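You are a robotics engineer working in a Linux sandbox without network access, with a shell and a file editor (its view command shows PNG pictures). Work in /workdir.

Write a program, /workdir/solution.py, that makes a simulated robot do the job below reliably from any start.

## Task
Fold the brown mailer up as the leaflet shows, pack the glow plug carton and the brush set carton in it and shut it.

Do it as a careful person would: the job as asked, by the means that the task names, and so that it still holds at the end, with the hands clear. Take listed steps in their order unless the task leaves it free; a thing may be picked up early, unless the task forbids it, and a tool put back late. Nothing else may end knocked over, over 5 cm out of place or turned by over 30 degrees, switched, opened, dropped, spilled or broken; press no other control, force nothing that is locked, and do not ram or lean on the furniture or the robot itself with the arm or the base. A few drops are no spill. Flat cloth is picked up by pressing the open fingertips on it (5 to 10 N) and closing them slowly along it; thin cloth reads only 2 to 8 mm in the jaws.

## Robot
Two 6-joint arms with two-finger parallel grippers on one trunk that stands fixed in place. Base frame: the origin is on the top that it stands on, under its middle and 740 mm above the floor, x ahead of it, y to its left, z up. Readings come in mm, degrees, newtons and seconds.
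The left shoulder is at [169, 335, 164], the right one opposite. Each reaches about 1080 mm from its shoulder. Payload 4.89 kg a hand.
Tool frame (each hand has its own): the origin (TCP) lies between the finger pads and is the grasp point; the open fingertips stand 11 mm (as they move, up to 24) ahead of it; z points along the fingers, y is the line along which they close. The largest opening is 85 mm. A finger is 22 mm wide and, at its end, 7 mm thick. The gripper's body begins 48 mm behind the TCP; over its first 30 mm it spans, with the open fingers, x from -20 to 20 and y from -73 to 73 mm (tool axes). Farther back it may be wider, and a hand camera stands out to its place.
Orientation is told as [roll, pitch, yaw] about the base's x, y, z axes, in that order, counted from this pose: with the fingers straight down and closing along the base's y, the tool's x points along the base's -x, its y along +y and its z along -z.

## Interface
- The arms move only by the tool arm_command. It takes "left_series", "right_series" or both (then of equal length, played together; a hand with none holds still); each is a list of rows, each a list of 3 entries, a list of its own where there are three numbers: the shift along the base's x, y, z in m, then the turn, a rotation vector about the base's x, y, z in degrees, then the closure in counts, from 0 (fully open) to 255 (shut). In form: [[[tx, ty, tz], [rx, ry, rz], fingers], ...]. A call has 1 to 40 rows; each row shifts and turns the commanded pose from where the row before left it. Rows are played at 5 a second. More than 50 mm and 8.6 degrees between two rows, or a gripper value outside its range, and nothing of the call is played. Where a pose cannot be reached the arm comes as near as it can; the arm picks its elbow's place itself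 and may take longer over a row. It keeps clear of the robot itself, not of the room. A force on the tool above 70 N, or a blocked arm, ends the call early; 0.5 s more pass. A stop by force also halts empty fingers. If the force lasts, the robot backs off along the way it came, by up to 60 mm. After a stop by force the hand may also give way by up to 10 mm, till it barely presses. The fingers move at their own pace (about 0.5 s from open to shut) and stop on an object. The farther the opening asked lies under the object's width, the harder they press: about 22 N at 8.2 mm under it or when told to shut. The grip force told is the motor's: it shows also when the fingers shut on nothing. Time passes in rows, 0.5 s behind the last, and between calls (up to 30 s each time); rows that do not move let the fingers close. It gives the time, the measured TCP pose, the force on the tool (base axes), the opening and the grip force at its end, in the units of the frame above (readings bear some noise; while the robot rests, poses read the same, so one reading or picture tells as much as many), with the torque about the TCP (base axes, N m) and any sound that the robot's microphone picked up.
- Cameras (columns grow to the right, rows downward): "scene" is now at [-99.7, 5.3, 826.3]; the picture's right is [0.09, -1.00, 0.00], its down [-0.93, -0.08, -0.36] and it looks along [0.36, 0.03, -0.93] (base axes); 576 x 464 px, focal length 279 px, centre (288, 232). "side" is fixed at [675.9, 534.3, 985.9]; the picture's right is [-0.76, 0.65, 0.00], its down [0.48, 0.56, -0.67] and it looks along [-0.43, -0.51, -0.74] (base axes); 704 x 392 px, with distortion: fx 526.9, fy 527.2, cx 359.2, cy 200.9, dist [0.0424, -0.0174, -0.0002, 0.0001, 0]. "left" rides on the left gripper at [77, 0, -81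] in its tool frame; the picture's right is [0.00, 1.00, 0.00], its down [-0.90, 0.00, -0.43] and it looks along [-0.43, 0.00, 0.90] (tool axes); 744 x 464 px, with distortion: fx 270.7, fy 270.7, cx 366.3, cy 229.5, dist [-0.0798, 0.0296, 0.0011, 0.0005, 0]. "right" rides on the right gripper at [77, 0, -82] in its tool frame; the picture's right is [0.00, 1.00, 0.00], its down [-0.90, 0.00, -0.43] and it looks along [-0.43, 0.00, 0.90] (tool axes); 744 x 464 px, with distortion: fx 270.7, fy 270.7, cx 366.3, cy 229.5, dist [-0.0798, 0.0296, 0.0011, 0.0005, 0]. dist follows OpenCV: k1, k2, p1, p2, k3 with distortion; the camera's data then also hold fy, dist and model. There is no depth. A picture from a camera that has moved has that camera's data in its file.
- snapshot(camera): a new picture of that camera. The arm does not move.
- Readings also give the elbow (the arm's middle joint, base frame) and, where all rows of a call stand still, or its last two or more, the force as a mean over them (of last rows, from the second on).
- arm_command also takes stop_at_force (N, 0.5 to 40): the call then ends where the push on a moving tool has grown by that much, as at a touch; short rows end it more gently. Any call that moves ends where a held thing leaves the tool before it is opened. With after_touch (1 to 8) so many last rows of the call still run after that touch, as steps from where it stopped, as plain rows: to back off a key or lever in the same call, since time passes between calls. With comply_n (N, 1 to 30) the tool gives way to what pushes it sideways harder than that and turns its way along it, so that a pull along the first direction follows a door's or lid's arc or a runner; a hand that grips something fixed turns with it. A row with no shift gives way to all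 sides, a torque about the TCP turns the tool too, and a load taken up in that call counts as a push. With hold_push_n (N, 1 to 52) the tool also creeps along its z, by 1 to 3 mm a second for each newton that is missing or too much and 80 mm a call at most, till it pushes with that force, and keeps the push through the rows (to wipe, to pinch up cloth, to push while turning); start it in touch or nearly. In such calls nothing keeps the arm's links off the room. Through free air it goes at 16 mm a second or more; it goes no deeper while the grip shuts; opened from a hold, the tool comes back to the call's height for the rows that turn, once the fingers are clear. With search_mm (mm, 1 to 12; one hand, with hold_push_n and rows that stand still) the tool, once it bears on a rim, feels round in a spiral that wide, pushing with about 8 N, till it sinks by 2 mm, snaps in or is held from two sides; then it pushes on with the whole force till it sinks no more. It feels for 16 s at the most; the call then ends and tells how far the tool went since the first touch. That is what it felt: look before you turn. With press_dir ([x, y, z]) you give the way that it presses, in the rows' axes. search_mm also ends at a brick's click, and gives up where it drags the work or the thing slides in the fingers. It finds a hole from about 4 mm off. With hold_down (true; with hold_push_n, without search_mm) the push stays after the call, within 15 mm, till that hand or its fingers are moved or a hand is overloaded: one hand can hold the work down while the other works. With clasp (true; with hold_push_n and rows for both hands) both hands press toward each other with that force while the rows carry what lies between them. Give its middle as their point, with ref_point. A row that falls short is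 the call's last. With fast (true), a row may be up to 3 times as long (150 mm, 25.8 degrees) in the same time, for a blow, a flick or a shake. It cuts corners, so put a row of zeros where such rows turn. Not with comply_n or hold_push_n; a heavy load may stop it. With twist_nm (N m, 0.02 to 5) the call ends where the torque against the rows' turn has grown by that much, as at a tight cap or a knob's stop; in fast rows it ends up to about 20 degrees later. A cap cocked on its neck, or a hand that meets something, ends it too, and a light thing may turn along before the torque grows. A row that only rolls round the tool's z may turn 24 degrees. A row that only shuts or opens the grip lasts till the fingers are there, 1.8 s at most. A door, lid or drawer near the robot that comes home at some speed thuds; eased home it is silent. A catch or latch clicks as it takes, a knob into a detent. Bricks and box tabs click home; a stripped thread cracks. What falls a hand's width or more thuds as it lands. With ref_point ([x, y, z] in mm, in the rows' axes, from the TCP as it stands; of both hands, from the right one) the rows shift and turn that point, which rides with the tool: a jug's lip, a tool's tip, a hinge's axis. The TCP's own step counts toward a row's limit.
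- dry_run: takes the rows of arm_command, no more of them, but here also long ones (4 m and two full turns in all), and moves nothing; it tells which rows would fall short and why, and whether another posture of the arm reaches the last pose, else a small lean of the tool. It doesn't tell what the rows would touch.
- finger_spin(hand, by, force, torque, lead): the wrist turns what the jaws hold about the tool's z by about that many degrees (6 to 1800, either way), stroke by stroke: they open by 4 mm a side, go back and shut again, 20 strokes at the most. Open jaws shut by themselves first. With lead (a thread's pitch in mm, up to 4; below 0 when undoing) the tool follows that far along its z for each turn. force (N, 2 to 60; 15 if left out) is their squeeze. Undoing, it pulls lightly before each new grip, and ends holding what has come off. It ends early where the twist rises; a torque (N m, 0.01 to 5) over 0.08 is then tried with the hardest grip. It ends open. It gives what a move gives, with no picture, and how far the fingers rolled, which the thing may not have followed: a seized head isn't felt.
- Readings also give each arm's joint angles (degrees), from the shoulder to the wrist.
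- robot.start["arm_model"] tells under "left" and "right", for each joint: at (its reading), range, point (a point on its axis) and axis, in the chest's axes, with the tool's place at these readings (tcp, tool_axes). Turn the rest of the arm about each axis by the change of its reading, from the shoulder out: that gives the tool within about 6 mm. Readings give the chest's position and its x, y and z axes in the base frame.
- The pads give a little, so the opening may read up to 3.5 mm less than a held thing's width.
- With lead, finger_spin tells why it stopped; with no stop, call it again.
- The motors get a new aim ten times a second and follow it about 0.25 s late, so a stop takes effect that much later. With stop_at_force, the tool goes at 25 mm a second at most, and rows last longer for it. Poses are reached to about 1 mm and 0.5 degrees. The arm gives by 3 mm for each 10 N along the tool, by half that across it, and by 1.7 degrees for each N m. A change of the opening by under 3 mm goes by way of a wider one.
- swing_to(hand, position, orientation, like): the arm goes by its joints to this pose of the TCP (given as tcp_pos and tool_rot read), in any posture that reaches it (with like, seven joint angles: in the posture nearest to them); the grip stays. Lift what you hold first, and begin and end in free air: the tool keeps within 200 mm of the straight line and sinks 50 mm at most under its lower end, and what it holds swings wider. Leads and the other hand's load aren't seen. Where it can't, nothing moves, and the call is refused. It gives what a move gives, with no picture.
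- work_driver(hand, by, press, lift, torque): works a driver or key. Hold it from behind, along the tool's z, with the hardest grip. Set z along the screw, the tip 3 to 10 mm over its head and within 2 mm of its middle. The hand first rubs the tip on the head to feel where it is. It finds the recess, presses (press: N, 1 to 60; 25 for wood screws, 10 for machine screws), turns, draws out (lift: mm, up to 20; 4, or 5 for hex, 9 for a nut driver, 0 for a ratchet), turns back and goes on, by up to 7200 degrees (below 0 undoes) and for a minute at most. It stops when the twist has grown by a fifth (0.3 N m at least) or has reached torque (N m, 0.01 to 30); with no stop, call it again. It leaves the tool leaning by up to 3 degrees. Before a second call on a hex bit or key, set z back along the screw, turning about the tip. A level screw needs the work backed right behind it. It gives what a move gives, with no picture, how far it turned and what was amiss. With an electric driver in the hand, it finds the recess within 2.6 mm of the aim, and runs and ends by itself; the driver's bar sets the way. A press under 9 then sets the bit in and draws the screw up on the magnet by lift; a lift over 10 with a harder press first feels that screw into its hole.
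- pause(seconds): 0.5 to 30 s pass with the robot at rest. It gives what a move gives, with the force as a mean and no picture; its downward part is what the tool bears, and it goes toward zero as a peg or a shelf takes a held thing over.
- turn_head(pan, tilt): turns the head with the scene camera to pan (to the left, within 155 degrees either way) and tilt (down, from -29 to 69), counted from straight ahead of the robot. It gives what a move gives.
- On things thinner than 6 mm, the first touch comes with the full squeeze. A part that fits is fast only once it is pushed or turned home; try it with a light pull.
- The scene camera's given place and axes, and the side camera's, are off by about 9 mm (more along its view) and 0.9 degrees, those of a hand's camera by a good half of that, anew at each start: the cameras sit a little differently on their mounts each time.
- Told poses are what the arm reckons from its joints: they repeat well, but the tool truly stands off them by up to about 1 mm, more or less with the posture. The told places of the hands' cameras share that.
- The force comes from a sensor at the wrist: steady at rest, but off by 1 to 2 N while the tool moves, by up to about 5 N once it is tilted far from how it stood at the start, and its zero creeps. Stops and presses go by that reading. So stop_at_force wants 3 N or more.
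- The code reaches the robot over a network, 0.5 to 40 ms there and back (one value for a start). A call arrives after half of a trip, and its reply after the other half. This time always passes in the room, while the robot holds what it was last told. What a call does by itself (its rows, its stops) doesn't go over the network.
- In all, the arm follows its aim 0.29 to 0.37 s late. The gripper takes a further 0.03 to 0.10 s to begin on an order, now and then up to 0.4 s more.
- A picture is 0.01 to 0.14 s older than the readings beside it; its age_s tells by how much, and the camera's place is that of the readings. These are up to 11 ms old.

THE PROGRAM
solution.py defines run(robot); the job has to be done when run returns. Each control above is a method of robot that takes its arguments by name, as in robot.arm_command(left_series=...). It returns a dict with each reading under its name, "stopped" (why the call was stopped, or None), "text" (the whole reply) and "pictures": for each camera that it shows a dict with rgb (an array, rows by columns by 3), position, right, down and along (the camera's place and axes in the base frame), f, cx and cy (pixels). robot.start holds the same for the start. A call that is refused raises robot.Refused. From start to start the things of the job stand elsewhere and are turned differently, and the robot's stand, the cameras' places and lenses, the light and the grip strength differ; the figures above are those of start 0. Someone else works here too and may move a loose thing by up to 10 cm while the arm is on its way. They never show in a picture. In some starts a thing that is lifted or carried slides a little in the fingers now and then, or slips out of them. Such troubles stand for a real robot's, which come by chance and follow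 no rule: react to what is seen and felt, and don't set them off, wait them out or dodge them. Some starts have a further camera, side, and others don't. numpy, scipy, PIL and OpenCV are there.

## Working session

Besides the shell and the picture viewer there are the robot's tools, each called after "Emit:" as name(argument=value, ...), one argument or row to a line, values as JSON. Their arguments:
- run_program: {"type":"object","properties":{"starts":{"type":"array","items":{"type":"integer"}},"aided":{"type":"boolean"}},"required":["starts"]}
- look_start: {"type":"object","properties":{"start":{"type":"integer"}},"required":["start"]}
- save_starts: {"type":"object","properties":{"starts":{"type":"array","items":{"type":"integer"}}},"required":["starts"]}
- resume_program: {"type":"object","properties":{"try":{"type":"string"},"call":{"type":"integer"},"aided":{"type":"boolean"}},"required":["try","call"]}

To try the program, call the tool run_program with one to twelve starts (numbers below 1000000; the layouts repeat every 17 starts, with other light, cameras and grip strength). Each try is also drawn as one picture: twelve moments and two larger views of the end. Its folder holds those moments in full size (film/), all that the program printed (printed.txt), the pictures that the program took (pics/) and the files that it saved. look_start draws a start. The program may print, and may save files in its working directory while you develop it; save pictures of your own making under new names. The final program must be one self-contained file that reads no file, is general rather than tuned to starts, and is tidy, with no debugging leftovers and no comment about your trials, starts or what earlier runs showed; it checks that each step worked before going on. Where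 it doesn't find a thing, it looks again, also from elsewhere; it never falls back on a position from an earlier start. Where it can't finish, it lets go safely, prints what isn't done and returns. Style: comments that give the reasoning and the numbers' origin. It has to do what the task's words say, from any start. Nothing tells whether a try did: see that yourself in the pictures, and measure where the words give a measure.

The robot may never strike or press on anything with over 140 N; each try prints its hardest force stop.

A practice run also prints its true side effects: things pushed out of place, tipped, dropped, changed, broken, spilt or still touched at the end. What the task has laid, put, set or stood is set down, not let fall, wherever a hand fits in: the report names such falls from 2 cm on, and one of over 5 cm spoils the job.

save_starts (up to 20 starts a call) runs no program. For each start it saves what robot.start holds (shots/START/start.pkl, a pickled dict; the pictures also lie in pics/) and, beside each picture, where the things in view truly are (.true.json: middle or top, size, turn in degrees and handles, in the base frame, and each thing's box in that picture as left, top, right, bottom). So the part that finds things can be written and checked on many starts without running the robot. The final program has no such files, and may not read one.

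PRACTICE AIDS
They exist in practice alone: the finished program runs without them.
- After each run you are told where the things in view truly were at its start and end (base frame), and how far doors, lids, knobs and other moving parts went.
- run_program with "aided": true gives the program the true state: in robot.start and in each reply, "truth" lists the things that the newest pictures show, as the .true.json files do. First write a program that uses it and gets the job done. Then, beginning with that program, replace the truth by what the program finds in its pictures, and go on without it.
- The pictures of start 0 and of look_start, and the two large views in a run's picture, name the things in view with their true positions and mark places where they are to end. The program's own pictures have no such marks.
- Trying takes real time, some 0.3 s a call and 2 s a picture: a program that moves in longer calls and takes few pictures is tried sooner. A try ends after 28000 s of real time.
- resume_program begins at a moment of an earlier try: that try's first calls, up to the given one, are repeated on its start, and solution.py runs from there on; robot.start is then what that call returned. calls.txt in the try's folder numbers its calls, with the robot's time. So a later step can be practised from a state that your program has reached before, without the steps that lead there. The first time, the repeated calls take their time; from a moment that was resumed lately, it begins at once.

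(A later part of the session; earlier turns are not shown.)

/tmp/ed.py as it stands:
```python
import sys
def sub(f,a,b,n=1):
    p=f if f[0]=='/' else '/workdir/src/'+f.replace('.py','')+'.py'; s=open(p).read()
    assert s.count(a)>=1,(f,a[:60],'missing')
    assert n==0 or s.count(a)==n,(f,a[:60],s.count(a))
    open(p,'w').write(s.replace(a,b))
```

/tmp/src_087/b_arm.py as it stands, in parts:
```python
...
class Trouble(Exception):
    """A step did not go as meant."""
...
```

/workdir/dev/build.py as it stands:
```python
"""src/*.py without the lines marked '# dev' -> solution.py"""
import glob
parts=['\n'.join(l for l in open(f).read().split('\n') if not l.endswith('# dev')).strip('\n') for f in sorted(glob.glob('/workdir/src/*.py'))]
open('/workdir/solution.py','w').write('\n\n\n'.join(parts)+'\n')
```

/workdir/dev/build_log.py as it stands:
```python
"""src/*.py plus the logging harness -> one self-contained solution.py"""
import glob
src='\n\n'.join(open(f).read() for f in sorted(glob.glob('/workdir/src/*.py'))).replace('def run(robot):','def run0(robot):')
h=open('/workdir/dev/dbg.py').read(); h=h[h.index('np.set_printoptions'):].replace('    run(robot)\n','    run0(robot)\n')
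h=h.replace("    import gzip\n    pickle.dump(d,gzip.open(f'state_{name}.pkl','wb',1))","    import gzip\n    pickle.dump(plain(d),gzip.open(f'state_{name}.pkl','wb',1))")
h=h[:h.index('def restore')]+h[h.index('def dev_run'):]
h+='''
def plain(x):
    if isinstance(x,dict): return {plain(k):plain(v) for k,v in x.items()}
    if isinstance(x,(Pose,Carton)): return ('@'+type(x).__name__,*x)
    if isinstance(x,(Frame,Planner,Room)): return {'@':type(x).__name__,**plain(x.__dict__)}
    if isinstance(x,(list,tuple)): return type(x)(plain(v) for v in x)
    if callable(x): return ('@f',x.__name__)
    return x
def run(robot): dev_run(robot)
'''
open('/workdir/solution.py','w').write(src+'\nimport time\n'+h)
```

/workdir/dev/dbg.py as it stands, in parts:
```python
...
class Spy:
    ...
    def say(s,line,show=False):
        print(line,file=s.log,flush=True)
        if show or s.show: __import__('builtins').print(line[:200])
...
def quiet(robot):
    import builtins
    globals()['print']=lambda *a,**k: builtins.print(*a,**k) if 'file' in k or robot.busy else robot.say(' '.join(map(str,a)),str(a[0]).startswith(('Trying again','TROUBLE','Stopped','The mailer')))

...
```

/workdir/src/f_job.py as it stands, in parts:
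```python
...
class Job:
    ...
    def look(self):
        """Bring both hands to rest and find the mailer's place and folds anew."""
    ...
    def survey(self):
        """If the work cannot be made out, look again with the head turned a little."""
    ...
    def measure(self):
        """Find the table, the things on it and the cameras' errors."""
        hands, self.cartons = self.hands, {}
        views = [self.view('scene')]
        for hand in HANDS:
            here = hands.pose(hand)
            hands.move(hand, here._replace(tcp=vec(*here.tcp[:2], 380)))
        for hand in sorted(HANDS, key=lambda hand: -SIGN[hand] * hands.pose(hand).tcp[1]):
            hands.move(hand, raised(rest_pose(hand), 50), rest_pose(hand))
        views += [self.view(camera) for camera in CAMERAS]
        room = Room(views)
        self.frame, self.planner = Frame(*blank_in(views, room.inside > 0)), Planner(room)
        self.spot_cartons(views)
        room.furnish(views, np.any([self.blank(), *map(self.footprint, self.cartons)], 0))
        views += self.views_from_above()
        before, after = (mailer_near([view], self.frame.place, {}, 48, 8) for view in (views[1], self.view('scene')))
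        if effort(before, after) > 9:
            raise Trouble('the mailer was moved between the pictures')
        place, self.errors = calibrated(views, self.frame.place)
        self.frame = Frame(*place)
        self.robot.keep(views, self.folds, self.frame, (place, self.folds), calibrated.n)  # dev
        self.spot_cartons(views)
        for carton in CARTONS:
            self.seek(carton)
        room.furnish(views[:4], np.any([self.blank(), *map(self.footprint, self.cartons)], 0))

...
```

```bash
cd /workdir; cut -c1-170 runs/089_start114/log.txt | grep -v dry_run
```

```text
side_needs Way(margin=np.float64(23.699616060609827), hand='right', s=-1, option=()) [233.5 106.4  29.5]
#228 455s l20 tip[-89.7  51.7 129.4] F[-0.2 -0.1 -0.3] w32.0 oF[-0.9 -0.4  0.9] el137 j7 -8 
#229 scene front=83 fe+=-31 tuck=7 back=86 fe-=-32 be+=-14 at[234.0, 106.0, 2.0] 30 tilt0
#230 right front=83 fe+=-31 tuck=7 back=86 fe-=-32 be+=-14 at[234.0, 106.0, 2.0] 30 tilt0
#231 459s l7 tip[-52.9  51.8   7. ] F[ 0.   0.  -0.3] w32.0 oF[-0.8 -0.2  1.3] el150 j7 -15 
#232 460s l1 tip[-52.9  51.8   6.1] F[ 0.2 -0.2 -0.1] w2.9 oF[-0.7 -0.4  0.8] el150 j7 -15 
#233 461s l4 tip[-53.   51.7   5.9] F[-1.4  7.6 28.3] w2.9 oF[-0.8 -0.4  1. ] el150 j7 -15 
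#235 466s r18 tip[  92.2 -175.1   69.3] F[-0.4 -0.6  1.2] w0.0 oF[-1.5  6.  27.1] el120 j7 -30 
#236 467s r2 tip[  92.4 -118.1   29.3] F[-0.5 -1.   1.3] w0.0 oF[-1.4  5.9 27.4] el122 j7 -19 
#237 470s r16 tip[ 24.1 -57.7  16.1] F[-1.5 -0.6  0.8] w0.0 oF[-2.3  4.3 26.2] el142 j7 10 
#238 pause {'seconds': 6}
#239 479s r7 tip[  -1.5 -158.    74.6] F[-0.4  0.7  0.4] w0.0 oF[-1.   3.6 25. ] el148 j7 -14 
#241 482s r12 tip[-111.  -133.3   89.5] F[-0.6 -0.4  0.9] w0.0 oF[-1.5  3.2 25.1] el149 j7 -0 
#242 483s r2 tip[-101.9 -104.1   27.3] F[-0.3 -0.4  1.3] w0.0 oF[-2.7  2.  23.6] el151 j7 7 
#243 487s r17 tip[-23.4 -57.9  27.4] F[ 0.3 -1.2  0.3] w0.0 oF[-1.1  2.6 23.5] el138 j7 13 
#244 pause {'seconds': 6}
#245 495s r7 tip[ -31.1 -139.4   89.7] F[-0.5  0.1  0.1] w0.0 oF[-0.6  1.6 22. ] el139 j7 -1 
#246 497s l7 tip[-52.9  53.3  11.9] F[-0.6 -0.6 -0.5] w2.9 oF[-0.6  0.1  0.4] el156 j7 -17 
#248 500s r11 tip[ -22.2 -250.6  108.3] F[-0.6 -0.4  0.7] w0.0 oF[-0.3 -0.6 -0.2] el136 j7 -17 
#249 502s r7 tip[ -21.4 -225.7   10.3] F[-0.5 -1.9  0.6] w0.0 oF[-0.1  1.2 -0.3] el143 j7 -13 
#250 504s l7 tip[-53.   51.9   4.3] F[-1.6  7.7 28.3] w2.9 oF[-0.7 -1.3  0.3] el150 j7 -15 
#251 507s r11 tip[ -20.5 -116.1   94.1] F[-0.4 -1.4  1.1] w29.9 oF[-1.6  6.8 27.7] el134 j7 6 
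#252 510s r10 tip[-20.4 -83.5  52.4] F[0.3 1.5 4.8] w30.2 oF[-1.6  6.1 27.1] el129 j7 18 
#253 512s r8 tip[ 29.9 -80.1  26.7] F[-1.2  1.6  0.7] w34.9 oF[-1.4  4.7 26. ] el136 j7 22 
#254 514s r9 tip[ 31.5 -87.3  29.2] F[-0.2 -1.8 -6. ] w9.4 oF[-0.8  4.4 25.5] el137 j7 21 
clicks 0
#255 517s r7 tip[-13.1 -86.6 100.3] F[-0.3 -0.4 -0.2] w30.2 oF[-0.4  3.1 23.2] el122 j7 20 
Trying again: the side wall did not click home
#257 519s r6 tip[-22.9 -87.1 191. ] F[-0.3  0.1 -0.7] w42.5 oF[-1.   3.7 26.1] el115 j7 21 
#259 521s l6 tip[-53.8  52.4  85.5] F[ 0.  -0.1 -0.8] w29.9 oF[-0.2  0.1 -0.4] el143 j7 -15 
#261 525s r16 tip[ -60.1 -438.5  319.7] F[-0.7 -0.2  0.9] w0.0 oF[ 0.1 -0.2 -0.3] el99 j7 24 
#263 530s l21 tip[243.2  87.6 321.2] F[-0.5 -0.4 -0.1] w0.0 oF[-0.8 -0.4  0.5] el98 j7 24 
#264 scene tuck=7 be+=-14 back=82 be-=88 i-=58 at[236.0, 106.0, 2.0] 29 tilt0
#265 left tuck=7 be+=-14 back=82 be-=88 i-=58 at[236.0, 106.0, 2.0] 29 tilt0
#266 right tuck=7 be+=-14 back=82 be-=88 i-=58 at[236.0, 106.0, 2.0] 29 tilt0
#266 look front=89/83 back=83 tuck=8 fe+=-31 be+=-15 fe-=90/-32 be-=90 o-=50 t-=39 i-=63/58 at[236. 106.  29.] err[-0.2  0.5] 0.2
#266 saved 266
side_needs Way(margin=np.float64(23.84159711789195), hand='right', s=-1, option=()) [235.6 106.4  29.2]
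#268 537s l20 tip[-90.2  51.  130.4] F[ 0.5 -0.4 -0.3] w32.0 oF[-0.8 -0.4  0.6] el137 j7 -9 
#269 scene front=90 fe+=-31 tuck=7 fe-=89 i-=58 back=82 be+=-14 be-=88 at[236.0, 106.0, 2.0] 29 tilt0
#270 right front=90 fe+=-31 tuck=7 fe-=89 i-=58 back=82 be+=-14 be-=88 at[236.0, 106.0, 2.0] 29 tilt0
#271 541s l7 tip[-54.   50.4   8.3] F[ 0.4 -0.1 -0.6] w32.0 oF[-0.8  0.1  0.9] el150 j7 -16 
#272 542s l1 tip[-53.9  50.5   7.5] F[ 0.  -0.1 -0.4] w2.9 oF[-0.5  0.1  0.8] el150 j7 -16 
#273 543s l4 tip[-53.9  50.3   7.2] F[-1.3  7.4 27.6] w2.9 oF[-0.4  0.1  0.7] el150 j7 -16 
#275 547s r18 tip[ -27.9 -167.3   94.9] F[-0.6 -0.   1. ] w60.5 oF[-1.9  6.5 27.2] el142 j7 -28 
#276 scene front=90 fe+=-31 t-=44 i-=58 o-=50 fe-=89 back=82 be+=-14 be-=88 at[236.0, 105.0, 2.0] 29 tilt0
#277 552s r19 tip[-19.2 -81.9  53.3] F[-0.7  0.5  0.8] w29.9 oF[ 0.7 -1.6 -0.1] el130 j7 18 stopped in row 19 (right hand): the held thing left the tool
#278 553s l1 tip[-53.   50.6   6.6] F[ 1.4  5.8 28. ] w3.2 oF[-0.6  0.6  0.6] el150 j7 -15 
#279 554s r2 tip[-19.2 -83.1  50.9] F[0.6 3.3 1.5] w30.2 oF[ 0.6  5.8 27.6] el129 j7 18 
#280 scene t-=51 i-=85 fe-=90 o-=86 front=90 fe+=-31 be-=89 back=82 be+=-14 at[237.0, 105.0, 2.0] 29 tilt0
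#281 556s r8 tip[ 31.2 -78.3  26.1] F[-0.8  1.1  0.8] w33.8 oF[ 0.4  5.  27.1] el136 j7 22 
#282 scene i-=91 be-=89 o-=88 t-=65 fe-=90 front=90 fe+=-31 back=83 at[237.0, 105.0, 2.0] 29 tilt0
#283 558s r9 tip[ 32.  -86.8  29. ] F[ 0.7 -3.  -6.4] w9.4 oF[-0.2  4.8 26.7] el137 j7 21 
#284 scene be-=90 i-=111 o-=90 t-=69 fe-=90 front=91 fe+=-31 back=83 at[237.0, 106.0, 4.0] 29 tilt2
#285 560s r5 tip[ 32.7 -87.3  25.1] F[ 0.6 -5.  29.3] w9.7 oF[ 1.4  4.7 26.3] el137 j7 21 
#286 scene be-=90 i-=110 o-=90 t-=70 fe-=90 front=90 fe+=-31 back=83 at[237.0, 106.0, 2.0] 29 tilt0
#287 561s r3 tip[ 32.7 -87.3  20.5] F[-0.2 -5.7 34.2] w9.7 oF[ 1.5  4.9 26.1] el138 j7 21 heard: click, click
#288 scene be-=90 i-=100 o-=90 t-=80 fe-=90 front=90 fe+=-31 back=83 at[237.0, 106.0, 2.0] 29 tilt0
#289 562s r3 tip[ 32.9 -87.4  18. ] F[-0.  -6.  39.4] w9.7 oF[ 1.2  5.1 27. ] el138 j7 21 
#290 scene be-=90 i-=100 o-=90 t-=80 fe-=90 front=90 fe+=-31 back=83 at[237.0, 106.0, 2.0] 29 tilt0
clicks 2
#291 565s r7 tip[-12.9 -86.4 100.4] F[-0.   0.1 -0.1] w30.2 oF[ 1.2  4.4 26.2] el122 j7 21 
#292 scene front=90 t-=80 fe+=-31 i-=99 o-=90 fe-=90 be-=89 back=83 at[237.0, 106.0, 2.0] 29 tilt0
#293 scene front=90 t-=80 fe+=-31 i-=99 o-=90 fe-=90 be-=89 back=83 at[237.0, 106.0, 2.0] 29 tilt0
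```

```bash
cd /workdir; sed -i 's/if effort(before, after) > 9:/if effort(before, after) > 15:/' src/f_job.py; cat > solution.py <<'E'
import sys; sys.path.insert(0,'/workdir/dev')
import dbg
from dbg import *
def run(robot):
    robot=Spy(robot); quiet(robot); robot.chatty=True
    j=Job(robot); measure=Job.measure; n=[0]
    def m2(j):
        measure(j); n[0]+=1
        robot.say(f'{j.frame.place} {j.errors} {list(j.cartons.values())}',True)
        if n[0]==1: raise Trouble('test')
    Job.measure=m2
    j.survey(); j.look()
E
```

```text
(no output)
```

Emit:
run_program(
  starts=[111],
  aided=true,
)

```text
start 111: the program ran to its end; ended at 69 s after 43 calls; force stops 0; side effects: none; picture: runs/090_start111/film.png
truly, at the start (base frame, mm): brown mailer middle [134.0, -173.0, 2.0], turned -60.0 degrees; glow plug carton middle [96.0, 190.0, 9.0], turned 65.0 degrees; brown mailer inside top [137.0, -171.0, 3.0], turned -60.0 degrees; brush set carton middle [271.0, -415.0, 10.0], turned 157.0 degrees; leaflet middle [521.0, -127.0, 133.0], turned -103.0 degrees; brown mailer tuck flap middle [353.0, -47.0, 2.0], turned to -0.0 degrees (shut 90.0, open 0.0); brown mailer lid middle [282.0, -88.0, 2.0], turned to -0.0 degrees (shut 90.0, open 0.0); brown mailer right lid wing middle [334.0, -177.0, 2.0], turned to 0.0 degrees (shut 90.0, open 0.0); brown mailer left lid wing middle [231.0, 2.0, 2.0], turned to 0.0 degrees (shut 90.0, open 0.0); brown mailer back wall middle [209.0, -130.0, 2.0], turned to -0.0 degrees (shut 90.0, open 0.0); brown mailer right back ear middle [263.0, -227.0, 2.0], turned to 0.0 degrees (shut 90.0, open 0.0); brown mailer left back ear middle [152.0, -34.0, 2.0], turned to 0.0 degrees (shut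 90.0, open 0.0); brown mailer right outer wall middle [196.0, -280.0, 2.0], turned to -0.0 degrees (shut 90.0, open 0.0); pen pot middle [710.0, 300.0, 49.0], turned -90.0 degrees
truly, at the end (base frame, mm): brown mailer middle [134.0, -173.0, 2.0], turned -60.0 degrees; glow plug carton middle [96.0, 190.0, 9.0], turned 65.0 degrees; brown mailer inside top [137.0, -171.0, 3.0], turned -60.0 degrees; brush set carton middle [271.0, -415.0, 10.0], turned 157.0 degrees; leaflet middle [521.0, -127.0, 133.0], turned -103.0 degrees; brown mailer right lid wing middle [334.0, -177.0, 2.0], turned to 0.0 degrees (shut 90.0, open 0.0); brown mailer right back ear middle [263.0, -227.0, 2.0], turned to 0.0 degrees (shut 90.0, open 0.0); brown mailer right inner wall middle [231.0, -342.0, 2.0], turned to 0.0 degrees (shut 90.0, open 0.0); brown mailer right wall top middle [214.0, -311.0, 2.0], turned to 0.0 degrees (shut 90.0, open 0.0); brown mailer right outer wall middle [196.0, -280.0, 2.0], turned to -0.0 degrees (shut 90.0, open 0.0); pen pot middle [710.0, 300.0, 49.0], turned -90.0 degrees; brown mailer lid middle [282.0, -88.0, 2.0], turned to -0.0 degrees (shut 90.0, open 0.0); brown mailer back wall middle [209.0, -130.0, 2.0], turned to -0.0 degrees (shut 90.0, open 0.0); brown mailer tuck flap middle [353.0, -47.0, 2.0], turned to -0.0 degrees (shut 90.0, open 0.0); brown mailer right front ear middle [116.0, -312.0, 2.0], turned to -0.0 degrees (shut 90.0, open 0.0)
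truly, parts that move: brown mailer tuck flap turns from 90 (shut) to 0 (open) degrees: -0 at the start, -0 to -0 on the way, -0 at the end; brown mailer lid turns from 90 (shut) to 0 (open) degrees: -0 at the start, -0 to -0 on the way, -0 at the end; brown mailer right lid wing turns from 90 (shut) to 0 (open) degrees: 0 at the start, 0 to 0 on the way, 0 at the end; brown mailer left lid wing turns from 90 (shut) to 0 (open) degrees: 0 at the start, 0 to 0 on the way, 0 at the end; brown mailer back wall turns from 90 (shut) to 0 (open) degrees: -0 at the start, -0 to -0 on the way, -0 at the end; brown mailer right back ear turns from 90 (shut) to 0 (open) degrees: 0 at the start, 0 to 0 on the way, 0 at the end; brown mailer left back ear turns from 90 (shut) to 0 (open) degrees: 0 at the start, 0 to 0 on the way, 0 at the end; brown mailer right outer wall turns from 90 (shut) to 0 (open) degrees: -0 at the start, -0 to -0 on the way, -0 at the end
#20 look  at[ 135. -174.   30.] err[ 0.7 -1.7] 0.2
[ 135.4 -174.1   30.2] [ 1.8  1.9 23.7 -0.3  0.4 -0.5  3.4 -3.4  3.1 -0.9 -0.2 -0.6 -4.9  0.7  2.5 -0.5  0.1 -0.4] [array([ 99. , 189.4,  62.3]), array([ 273.6, -415.6,  -22.3])]
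#40 look  at[ 135. -174.   30.] err[ 0.7 -1.1] 0.1
[ 135.1 -173.6   30.1] [ 1.4  1.2 23.9 -0.3  0.4 -0.5  3.3 -2.9  2.9 -0.9 -0.2 -0.5 -4.5  1.   2.8 -0.4  0.1 -0.3] [array([ 99. , 189.1,  64.1]), array([ 270.1, -415.1,  -27. ])]
#43 look  at[ 135. -174.   30.] err[ 0.6 -1. ] 0.2
```

```bash
cd /workdir; python3 - <<'E'
import sys; sys.path.insert(0,'/tmp')
from ed import sub
sub('f_job',"        hands, self.cartons = self.hands, {}\n","        hands, self.cartons, self.errors = self.hands, {}, np.zeros(18)\n")
E
python3 dev/build.py && python3 -m pyflakes solution.py 2>&1 | head; python3 dev/build_log.py; python3 -c "
import solution; print('ok')"; rm -rf /tmp/src_091; cp -r src /tmp/src_091
```

```text
python3.13: No module named pyflakes
ok
```

Emit:
run_program(
  starts=[207,216,205,206,211,213,214,218,204,208,209,215],
)

```text
start 207: the program ran to its end; ended at 936 s after 428 calls; force stops 0; side effects: none; picture: runs/091_start207/film.png
truly, at the start (base frame, mm): brown mailer middle [35.0, -178.0, 2.0], turned -97.0 degrees; glow plug carton middle [168.0, 168.0, 9.0], turned 19.0 degrees; brown mailer inside top [39.0, -179.0, 3.0], turned -97.0 degrees; brush set carton middle [247.0, -380.0, 10.0], turned -92.0 degrees; leaflet middle [495.0, -60.0, 133.0], turned -76.0 degrees; brown mailer left lid wing middle [218.0, -97.0, 2.0], turned to 0.0 degrees (shut 90.0, open 0.0); brown mailer tuck flap middle [285.0, -210.0, 2.0], turned to -0.0 degrees (shut 90.0, open 0.0); brown mailer lid middle [205.0, -200.0, 2.0], turned to -0.0 degrees (shut 90.0, open 0.0); brown mailer left back ear middle [133.0, -78.0, 2.0], turned to 0.0 degrees (shut 90.0, open 0.0)
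truly, at the end (base frame, mm): brown mailer middle [327.0, -162.0, 2.0], turned -61.0 degrees; glow plug carton middle [326.0, -164.0, 12.0], turned -61.0 degrees; brown mailer inside top [331.0, -160.0, 3.0], turned -61.0 degrees; brush set carton middle [326.0, -161.0, 31.0], turned -61.0 degrees; brown mailer right wall top middle [370.0, -239.0, 67.0], turned to 84.7 degrees (shut 90.0, open 0.0); brown mailer right lid wing middle [367.0, -231.0, 40.0], turned to 89.1 degrees (shut 90.0, open 0.0); brown mailer right outer wall middle [372.0, -242.0, 34.0], turned to 89.6 degrees (shut 90.0, open 0.0); brown mailer right inner wall middle [368.0, -235.0, 35.0], turned to 94.6 degrees (shut 90.0, open 0.0); brown mailer right front ear middle [343.0, -254.0, 33.0], turned to 89.5 degrees (shut 90.0, open 0.0); brown mailer right back ear middle [396.0, -224.0, 32.0], turned to 89.5 degrees (shut 90.0, open 0.0); brown mailer lid middle [327.0, -162.0, 64.0], turned to 91.3 degrees (shut 90.0, open 0.0); brown mailer front wall middle [280.0, -189.0, 34.0], turned to 89.1 degrees (shut 90.0, open 0.0); brown mailer tuck flap middle [282.0, -187.0, 33.0], turned to 88.3 degrees (shut 90.0, open 0.0); brown mailer back wall middle [374.0, -136.0, 34.0], turned to 91.2 degrees (shut 90.0, open 0.0); leaflet middle [501.0, -58.0, 133.0], turned -75.0 degrees; brown mailer left wall top middle [284.0, -86.0, 67.0], turned to 86.9 degrees (shut 90.0, open 0.0)
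truly, parts that move: brown mailer left lid wing turns from 90 (shut) to 0 (open) degrees: 0 at the start, 0 to 148.7 on the way, 89.1 at the end; brown mailer tuck flap turns from 90 (shut) to 0 (open) degrees: -0 at the start, -12.3 to 109 on the way, 88.3 at the end; brown mailer lid turns from 90 (shut) to 0 (open) degrees: -0 at the start, -57.5 to 91.4 on the way, 91.3 at the end; brown mailer left back ear turns from 90 (shut) to 0 (open) degrees: 0 at the start, -68.5 to 150.9 on the way, 89.5 at the end; brown mailer right lid wing turns from 90 (shut) to 0 (open) degrees: 0 at the start, 0 to 149.2 on the way, 89.1 at the end; brown mailer back wall turns from 90 (shut) to 0 (open) degrees: -0 at the start, -0 to 159.5 on the way, 91.2 at the end; brown mailer left wall top turns from 90 (shut) to 0 (open) degrees: 0 at the start, 0 to 98.6 on the way, 86.9 at the end; brown mailer left inner wall turns from 90 (shut) to 0 (open) degrees: 0 at the start, 0 to 109.7 on the way, 92.5 at the end
#185 446s l16 tip[106.7  10.5 259.1] F[ 0.7  0.2 -1. ] w0.0 oF[-3.1 -2.4 31.2] el125 j7 -25 the left upper arm leant on something, up to 15 N
Trying again: the left arm finds no way to where it should go
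#187 450s r6 tip[  -2.2 -206.8   84.7] F[-0.1 -0.2  0. ] w85.2 oF[ 0.2  0.4 -0.2] el128 j7 -84 the left upper arm leant on something, up to 14 N
#214 next_wall done 1088s
#243 568s r5 tip[ 33.2 -88.8  26.6] F[-1.8 -8.2 35. ] w9.6 oF[ 1.1  5.7 29. ] el138 j7 22 heard: click, click
#313 734s l3 tip[32. 86. 26.] F[ 2.8 10.7 49. ] w9.6 oF[-1.8  2.9 27.7] el110 j7 96 heard: click, click
#329 next_side done 1630s
#428 shut_lid done 1896s
The mailer is folded, packed and shut.

start 216: the program ran to its end; ended at 890 s after 448 calls; force stops 0; side effects: none; picture: runs/091_start216/film.png
truly, at the start (base frame, mm): brown mailer middle [168.0, 50.0, 2.0], turned -101.0 degrees; glow plug carton middle [295.0, 311.0, 9.0], turned -126.0 degrees; brown mailer inside top [172.0, 50.0, 3.0], turned -101.0 degrees; brush set carton middle [22.0, -226.0, 10.0], turned -38.0 degrees; leaflet middle [571.0, 148.0, 133.0], turned -87.0 degrees; pen pot middle [710.0, 500.0, 49.0], turned -90.0 degrees; brown mailer tuck flap middle [416.0, 2.0, 2.0], turned to -0.0 degrees (shut 90.0, open 0.0); brown mailer left lid wing middle [356.0, 119.0, 2.0], turned to 0.0 degrees (shut 90.0, open 0.0); brown mailer right lid wing middle [317.0, -84.0, 2.0], turned to 0.0 degrees (shut 90.0, open 0.0); brown mailer lid middle [337.0, 18.0, 2.0], turned to -0.0 degrees (shut 90.0, open 0.0); brown mailer left back ear middle [273.0, 143.0, 2.0], turned to 0.0 degrees (shut 90.0, open 0.0); brown mailer left inner wall middle [206.0, 241.0, 2.0], turned to 0.0 degrees (shut 90.0, open 0.0); notebook middle [660.0, -320.0, 7.0], turned -102.0 degrees; brown mailer left wall top middle [199.0, 207.0, 2.0], turned to 0.0 degrees (shut 90.0, open 0.0); brown mailer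 left outer wall middle [192.0, 172.0, 2.0], turned to -0.0 degrees (shut 90.0, open 0.0)
truly, at the end (base frame, mm): brown mailer middle [329.0, 91.0, 2.0], turned -80.0 degrees; glow plug carton middle [330.0, 88.0, 12.0], turned 99.0 degrees; brown mailer inside top [333.0, 91.0, 3.0], turned -80.0 degrees; brush set carton middle [331.0, 90.0, 31.0], turned 99.0 degrees; brown mailer left wall top middle [314.0, 177.0, 67.0], turned to 85.3 degrees (shut 90.0, open 0.0); brown mailer left back ear middle [343.0, 182.0, 32.0], turned to 89.5 degrees (shut 90.0, open 0.0); leaflet middle [571.0, 148.0, 133.0], turned -87.0 degrees; brown mailer left lid wing middle [317.0, 170.0, 40.0], turned to 89.1 degrees (shut 90.0, open 0.0); brown mailer left outer wall middle [313.0, 180.0, 34.0], turned to 89.6 degrees (shut 90.0, open 0.0); brown mailer left inner wall middle [314.0, 173.0, 35.0], turned to 94.1 degrees (shut 90.0, open 0.0); brown mailer left front ear middle [284.0, 172.0, 33.0], turned to 89.5 degrees (shut 90.0, open 0.0); brown mailer lid middle [330.0, 91.0, 64.0], turned to 92.2 degrees (shut 90.0, open 0.0); brown mailer back wall middle [382.0, 100.0, 34.0], turned to 90.4 degrees (shut 90.0, open 0.0); brown mailer tuck flap middle [278.0, 82.0, 33.0], turned to 87.4 degrees (shut 90.0, open 0.0); brown mailer front wall middle [276.0, 81.0, 34.0], turned to 90.1 degrees (shut 90.0, open 0.0); notebook middle [660.0, -320.0, 7.0], turned -102.0 degrees
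truly, parts that move: brown mailer tuck flap turns from 90 (shut) to 0 (open) degrees: -0 at the start, -13.2 to 108.7 on the way, 87.4 at the end; brown mailer left lid wing turns from 90 (shut) to 0 (open) degrees: 0 at the start, 0 to 146.5 on the way, 89.1 at the end; brown mailer right lid wing turns from 90 (shut) to 0 (open) degrees: 0 at the start, 0 to 150.2 on the way, 89.1 at the end; brown mailer lid turns from 90 (shut) to 0 (open) degrees: -0 at the start, -54.7 to 92.2 on the way, 92.2 at the end; brown mailer left back ear turns from 90 (shut) to 0 (open) degrees: 0 at the start, -71.1 to 149.6 on the way, 89.5 at the end; brown mailer left inner wall turns from 90 (shut) to 0 (open) degrees: 0 at the start, 0 to 110.3 on the way, 94.1 at the end; brown mailer left wall top turns from 90 (shut) to 0 (open) degrees: 0 at the start, 0 to 98.3 on the way, 85.3 at the end; brown mailer left outer wall turns from 90 (shut) to 0 (open) degrees: -0 at the start, -0 to 90.4 on the way, 89.6 at the end
#191 next_wall done 799s
Trying again: the side wall did not click home
#289 591s l5 tip[32.6 87.9 25.5] F[-2.   9.5 31.5] w9.5 oF[-0.5 -4.8 28.1] el135 j7 28 heard: click, click
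#336 690s r5 tip[ 32.3 -87.3  23.7] F[-2.9 -4.7 30.1] w9.5 oF[-1.8  2.9 29. ] el134 j7 35 heard: click, click
#353 next_side done 1544s
#448 shut_lid done 1824s
The mailer is folded, packed and shut.

start 205: the program ran to its end; ended at 788 s after 398 calls; force stops 0; side effects: none; picture: runs/091_start205/film.png
truly, at the start (base frame, mm): brown mailer middle [244.0, 5.0, 2.0], turned 96.0 degrees; glow plug carton middle [192.0, -322.0, 9.0], turned 45.0 degrees; brown mailer inside top [240.0, 5.0, 3.0], turned 96.0 degrees; brush set carton middle [224.0, 393.0, 10.0], turned -39.0 degrees; brown mailer right front ear middle [316.0, 125.0, 2.0], turned to -0.0 degrees (shut 90.0, open 0.0); brown mailer left front ear middle [341.0, -96.0, 2.0], turned to -0.0 degrees (shut 90.0, open 0.0); brown mailer right inner wall middle [222.0, 199.0, 2.0], turned to 0.0 degrees (shut 90.0, open 0.0); brown mailer right wall top middle [226.0, 164.0, 2.0], turned to 0.0 degrees (shut 90.0, open 0.0); brown mailer front wall middle [329.0, 15.0, 2.0], turned to 0.0 degrees (shut 90.0, open 0.0); brown mailer right outer wall middle [230.0, 128.0, 2.0], turned to -0.0 degrees (shut 90.0, open 0.0); brown mailer left inner wall middle [266.0, -188.0, 2.0], turned to 0.0 degrees (shut 90.0, open 0.0); brown mailer left wall top middle [262.0, -153.0, 2.0], turned to 0.0 degrees (shut 90.0, open 0.0); brown mailer left outer wall middle [258.0, -117.0, 2.0], turned to -0.0 degrees (shut 90.0, open 0.0)
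truly, at the end (base frame, mm): brown mailer middle [329.0, -91.0, 2.0], turned -100.0 degrees; glow plug carton middle [326.0, -91.0, 12.0], turned 80.0 degrees; brown mailer inside top [333.0, -92.0, 3.0], turned -100.0 degrees; brown mailer right wall top middle [314.0, -177.0, 67.0], turned to 85.5 degrees (shut 90.0, open 0.0); brown mailer right back ear middle [343.0, -182.0, 32.0], turned to 89.5 degrees (shut 90.0, open 0.0); brown mailer right lid wing middle [316.0, -170.0, 40.0], turned to 89.1 degrees (shut 90.0, open 0.0); brown mailer right outer wall middle [313.0, -181.0, 34.0], turned to 89.6 degrees (shut 90.0, open 0.0); brown mailer right inner wall middle [314.0, -174.0, 35.0], turned to 93.9 degrees (shut 90.0, open 0.0); brown mailer right front ear middle [284.0, -172.0, 33.0], turned to 89.5 degrees (shut 90.0, open 0.0); brown mailer lid middle [329.0, -91.0, 64.0], turned to 91.3 degrees (shut 90.0, open 0.0); brown mailer back wall middle [381.0, -100.0, 34.0], turned to 91.2 degrees (shut 90.0, open 0.0); brown mailer tuck flap middle [278.0, -82.0, 33.0], turned to 88.3 degrees (shut 90.0, open 0.0); brown mailer front wall middle [275.0, -82.0, 34.0], turned to 89.2 degrees (shut 90.0, open 0.0); brown mailer left wall top middle [343.0, -5.0, 67.0], turned to 83.6 degrees (shut 90.0, open 0.0); brown mailer left lid wing middle [343.0, -12.0, 40.0], turned to 89.1 degrees (shut 90.0, open 0.0); brown mailer left back ear middle [372.0, -10.0, 32.0], turned to 89.5 degrees (shut 90.0, open 0.0)
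truly, parts that move: brown mailer right front ear turns from 90 (shut) to 0 (open) degrees: -0 at the start, -64.8 to 151.8 on the way, 89.5 at the end; brown mailer left front ear turns from 90 (shut) to 0 (open) degrees: -0 at the start, -64.8 to 152.8 on the way, 89.5 at the end; brown mailer right inner wall turns from 90 (shut) to 0 (open) degrees: 0 at the start, 0 to 110.6 on the way, 93.9 at the end; brown mailer right wall top turns from 90 (shut) to 0 (open) degrees: 0 at the start, -0.7 to 97.7 on the way, 85.5 at the end; brown mailer front wall turns from 90 (shut) to 0 (open) degrees: 0 at the start, 0 to 157 on the way, 89.2 at the end; brown mailer right outer wall turns from 90 (shut) to 0 (open) degrees: -0 at the start, -1.3 to 90.2 on the way, 89.6 at the end; brown mailer left inner wall turns from 90 (shut) to 0 (open) degrees: 0 at the start, 0 to 110.5 on the way, 95.8 at the end; brown mailer left wall top turns from 90 (shut) to 0 (open) degrees: 0 at the start, 0 to 99.2 on the way, 83.6 at the end
#185 next_wall done 812s
#228 466s r3 tip[ 32.4 -87.5  23.6] F[-5.4 -1.2 42.7] w9.7 oF[ 1.   5.6 30.9] el148 j7 -4 heard: click, click
#286 589s l5 tip[33.2 87.  24.7] F[-0.4  5.1 28.1] w9.7 oF[-1.9 -1.  29.3] el133 j7 35 heard: click, click
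#303 next_side done 1378s
#398 shut_lid done 1676s
The mailer is folded, packed and shut.

start 206: the program ran to its end; ended at 852 s after 425 calls; force stops 0; side effects: none; picture: runs/091_start206/film.png
truly, at the start (base frame, mm): brown mailer middle [120.0, -174.0, 2.0], turned -84.0 degrees; glow plug carton middle [137.0, 196.0, 9.0], turned -138.0 degrees; brown mailer inside top [124.0, -174.0, 3.0], turned -84.0 degrees; brush set carton middle [231.0, -367.0, 10.0], turned 88.0 degrees; leaflet middle [510.0, -193.0, 133.0], turned -88.0 degrees; brown mailer tuck flap middle [371.0, -146.0, 2.0], turned to -0.0 degrees (shut 90.0, open 0.0); brown mailer left lid wing middle [279.0, -52.0, 2.0], turned to 0.0 degrees (shut 90.0, open 0.0); brown mailer lid middle [290.0, -155.0, 2.0], turned to -0.0 degrees (shut 90.0, open 0.0); brown mailer right lid wing middle [302.0, -258.0, 2.0], turned to 0.0 degrees (shut 90.0, open 0.0); brown mailer left back ear middle [192.0, -54.0, 2.0], turned to 0.0 degrees (shut 90.0, open 0.0); brown mailer back wall middle [206.0, -165.0, 2.0], turned to -0.0 degrees (shut 90.0, open 0.0); brown mailer right back ear middle [217.0, -275.0, 2.0], turned to 0.0 degrees (shut 90.0, open 0.0); brown mailer left outer wall middle [106.0, -51.0, 2.0], turned to -0.0 degrees (shut 90.0, open 0.0)
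truly, at the end (base frame, mm): brown mailer middle [344.0, 181.0, 2.0], turned -109.0 degrees; glow plug carton middle [344.0, 180.0, 12.0], turned -110.0 degrees; brown mailer inside top [348.0, 180.0, 3.0], turned -109.0 degrees; brush set carton middle [345.0, 179.0, 31.0], turned 71.0 degrees; brown mailer left wall top middle [374.0, 264.0, 66.0], turned to 91.6 degrees (shut 90.0, open 0.0); leaflet middle [510.0, -193.0, 133.0], turned -88.0 degrees; brown mailer left lid wing middle [372.0, 256.0, 40.0], turned to 89.1 degrees (shut 90.0, open 0.0); brown mailer left outer wall middle [375.0, 267.0, 34.0], turned to 89.6 degrees (shut 90.0, open 0.0); brown mailer left inner wall middle [372.0, 260.0, 34.0], turned to 87.7 degrees (shut 90.0, open 0.0); brown mailer left back ear middle [401.0, 254.0, 32.0], turned to 89.5 degrees (shut 90.0, open 0.0); brown mailer lid middle [345.0, 181.0, 64.0], turned to 91.3 degrees (shut 90.0, open 0.0); brown mailer back wall middle [395.0, 163.0, 34.0], turned to 91.2 degrees (shut 90.0, open 0.0); brown mailer front wall middle [293.0, 199.0, 34.0], turned to 89.1 degrees (shut 90.0, open 0.0); brown mailer tuck flap middle [296.0, 198.0, 33.0], turned to 88.3 degrees (shut 90.0, open 0.0); brown mailer right wall top middle [315.0, 98.0, 66.0], turned to 92.9 degrees (shut 90.0, open 0.0); brown mailer right lid wing middle [319.0, 105.0, 40.0], turned to 89.1 degrees (shut 90.0, open 0.0)
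truly, parts that move: brown mailer tuck flap turns from 90 (shut) to 0 (open) degrees: -0 at the start, -13.5 to 109.1 on the way, 88.3 at the end; brown mailer left lid wing turns from 90 (shut) to 0 (open) degrees: 0 at the start, 0 to 148.1 on the way, 89.1 at the end; brown mailer lid turns from 90 (shut) to 0 (open) degrees: -0 at the start, -55.9 to 91.4 on the way, 91.3 at the end; brown mailer right lid wing turns from 90 (shut) to 0 (open) degrees: 0 at the start, 0 to 146.7 on the way, 89.1 at the end; brown mailer left back ear turns from 90 (shut) to 0 (open) degrees: 0 at the start, -70.5 to 153.7 on the way, 89.5 at the end; brown mailer back wall turns from 90 (shut) to 0 (open) degrees: -0 at the start, -0 to 160.2 on the way, 91.2 at the end; brown mailer right back ear turns from 90 (shut) to 0 (open) degrees: 0 at the start, -70.5 to 150.2 on the way, 89.5 at the end; brown mailer left outer wall turns from 90 (shut) to 0 (open) degrees: -0 at the start, -0 to 90.3 on the way, 89.6 at the end
#214 next_wall done 899s
#257 527s l3 tip[33.2 88.8 26. ] F[-3.2  1.8 49.1] w9.6 oF[ 0.2 -4.8 20.3] el150 j7 -19 heard: click, click
#316 661s r3 tip[ 32.2 -86.3  27. ] F[ 3.7 -9.  45.7] w9.6 oF[-1.8 -2.6 29. ] el110 j7 82 heard: click, click
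#332 next_side done 1484s
#425 shut_lid done 1772s
The mailer is folded, packed and shut.

start 211: the program ran to its end; ended at 1124 s after 506 calls; force stops 1, the hardest at 70 N; side effects: none; picture: runs/091_start211/film.png
truly, at the start (base frame, mm): brown mailer middle [62.0, 178.0, 2.0], turned -102.0 degrees; glow plug carton middle [291.0, 394.0, 9.0], turned -128.0 degrees; brown mailer inside top [66.0, 177.0, 3.0], turned -102.0 degrees; brush set carton middle [188.0, -170.0, 10.0], turned -38.0 degrees; leaflet middle [495.0, 74.0, 133.0], turned -109.0 degrees; brown mailer tuck flap middle [309.0, 125.0, 2.0], turned to -0.0 degrees (shut 90.0, open 0.0); brown mailer right lid wing middle [208.0, 41.0, 2.0], turned to 0.0 degrees (shut 90.0, open 0.0); brown mailer lid middle [230.0, 142.0, 2.0], turned to -0.0 degrees (shut 90.0, open 0.0); notebook middle [610.0, -270.0, 7.0], turned -102.0 degrees; brown mailer left lid wing middle [252.0, 243.0, 2.0], turned to 0.0 degrees (shut 90.0, open 0.0); brown mailer right back ear middle [122.0, 51.0, 2.0], turned to 0.0 degrees (shut 90.0, open 0.0); brown mailer back wall middle [147.0, 160.0, 2.0], turned to -0.0 degrees (shut 90.0, open 0.0)
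truly, at the end (base frame, mm): brown mailer middle [178.0, -108.0, 2.0], turned -130.0 degrees; glow plug carton middle [177.0, -105.0, 12.0], turned -130.0 degrees; brown mailer inside top [182.0, -110.0, 3.0], turned -130.0 degrees; brush set carton middle [179.0, -104.0, 31.0], turned 49.0 degrees; leaflet middle [497.0, 74.0, 133.0], turned -109.0 degrees; notebook middle [610.0, -270.0, 7.0], turned -102.0 degrees; brown mailer back wall middle [219.0, -142.0, 34.0], turned to 91.2 degrees (shut 90.0, open 0.0); brown mailer lid middle [179.0, -108.0, 64.0], turned to 91.3 degrees (shut 90.0, open 0.0); brown mailer right wall top middle [122.0, -175.0, 66.0], turned to 92.5 degrees (shut 90.0, open 0.0); brown mailer right back ear middle [144.0, -194.0, 32.0], turned to 89.5 degrees (shut 90.0, open 0.0); brown mailer left wall top middle [235.0, -41.0, 67.0], turned to 88.6 degrees (shut 90.0, open 0.0); brown mailer left back ear middle [258.0, -60.0, 32.0], turned to 89.5 degrees (shut 90.0, open 0.0); brown mailer right lid wing middle [128.0, -169.0, 40.0], turned to 89.1 degrees (shut 90.0, open 0.0); brown mailer left lid wing middle [231.0, -47.0, 40.0], turned to 89.1 degrees (shut 90.0, open 0.0); brown mailer right inner wall middle [124.0, -172.0, 34.0], turned to 86.8 degrees (shut 90.0, open 0.0); brown mailer right outer wall middle [120.0, -177.0, 34.0], turned to 89.6 degrees (shut 90.0, open 0.0)
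truly, parts that move: brown mailer tuck flap turns from 90 (shut) to 0 (open) degrees: -0 at the start, -11.9 to 109.1 on the way, 88.3 at the end; brown mailer right lid wing turns from 90 (shut) to 0 (open) degrees: 0 at the start, 0 to 146.6 on the way, 89.1 at the end; brown mailer lid turns from 90 (shut) to 0 (open) degrees: -0 at the start, -58.7 to 91.4 on the way, 91.3 at the end; brown mailer left lid wing turns from 90 (shut) to 0 (open) degrees: 0 at the start, -4.4 to 151.8 on the way, 89.1 at the end; brown mailer right back ear turns from 90 (shut) to 0 (open) degrees: 0 at the start, -75.7 to 153.3 on the way, 89.5 at the end; brown mailer back wall turns from 90 (shut) to 0 (open) degrees: -0 at the start, -0 to 161.7 on the way, 91.2 at the end; brown mailer left back ear turns from 90 (shut) to 0 (open) degrees: 0 at the start, -75.7 to 153.5 on the way, 89.5 at the end; brown mailer left outer wall turns from 90 (shut) to 0 (open) degrees: -0 at the start, -0.4 to 90.4 on the way, 89.6 at the end
#126 255s l13 tip[291.6  41.7  17.1] F[-0.2  0.2  0.1] w0.0 oF[-0.4  0.4  3.4] el149 j7 81 stopped in row 6 (right hand): the force on the tool passed its limit at 70 N (the readings are from after th
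#249 next_wall done 1213s
#291 683s l5 tip[ 30.8 -88.   18.6] F[ 3.8 -1.6 26. ] w9.7 oF[ 0.9  1.5 25.8] el130 j7 166 heard: click, click
#363 876s l5 tip[32.5 86.9 25.8] F[-1.3  1.7 28.6] w9.7 oF[ 2.7 -2.1 28. ] el141 j7 19 heard: click, click
#380 next_side done 1892s
#506 shut_lid done 2209s
The mailer is folded, packed and shut.

start 213: the program ran to its end; ended at 922 s after 450 calls; force stops 0; side effects: none; picture: runs/091_start213/film.png
truly, at the start (base frame, mm): brown mailer middle [134.0, -173.0, 2.0], turned -60.0 degrees; glow plug carton middle [96.0, 190.0, 9.0], turned 65.0 degrees; brown mailer inside top [137.0, -171.0, 3.0], turned -60.0 degrees; brush set carton middle [271.0, -415.0, 10.0], turned 157.0 degrees; leaflet middle [521.0, -127.0, 133.0], turned -103.0 degrees; brown mailer tuck flap middle [353.0, -47.0, 2.0], turned to -0.0 degrees (shut 90.0, open 0.0); brown mailer lid middle [282.0, -88.0, 2.0], turned to -0.0 degrees (shut 90.0, open 0.0); brown mailer right lid wing middle [334.0, -177.0, 2.0], turned to 0.0 degrees (shut 90.0, open 0.0); brown mailer left lid wing middle [231.0, 2.0, 2.0], turned to 0.0 degrees (shut 90.0, open 0.0); brown mailer back wall middle [209.0, -130.0, 2.0], turned to -0.0 degrees (shut 90.0, open 0.0); brown mailer right back ear middle [263.0, -227.0, 2.0], turned to 0.0 degrees (shut 90.0, open 0.0); brown mailer left back ear middle [152.0, -34.0, 2.0], turned to 0.0 degrees (shut 90.0, open 0.0); brown mailer right outer wall middle [196.0, -280.0, 2.0], turned to -0.0 degrees (shut 90.0, open 0.0); brown mailer right wall top middle [214.0, -311.0, 2.0], turned to 0.0 degrees (shut 90.0, open 0.0); brown mailer left outer wall middle [72.0, -67.0, 2.0], turned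 to -0.0 degrees (shut 90.0, open 0.0); brown mailer right inner wall middle [231.0, -342.0, 2.0], turned to 0.0 degrees (shut 90.0, open 0.0)
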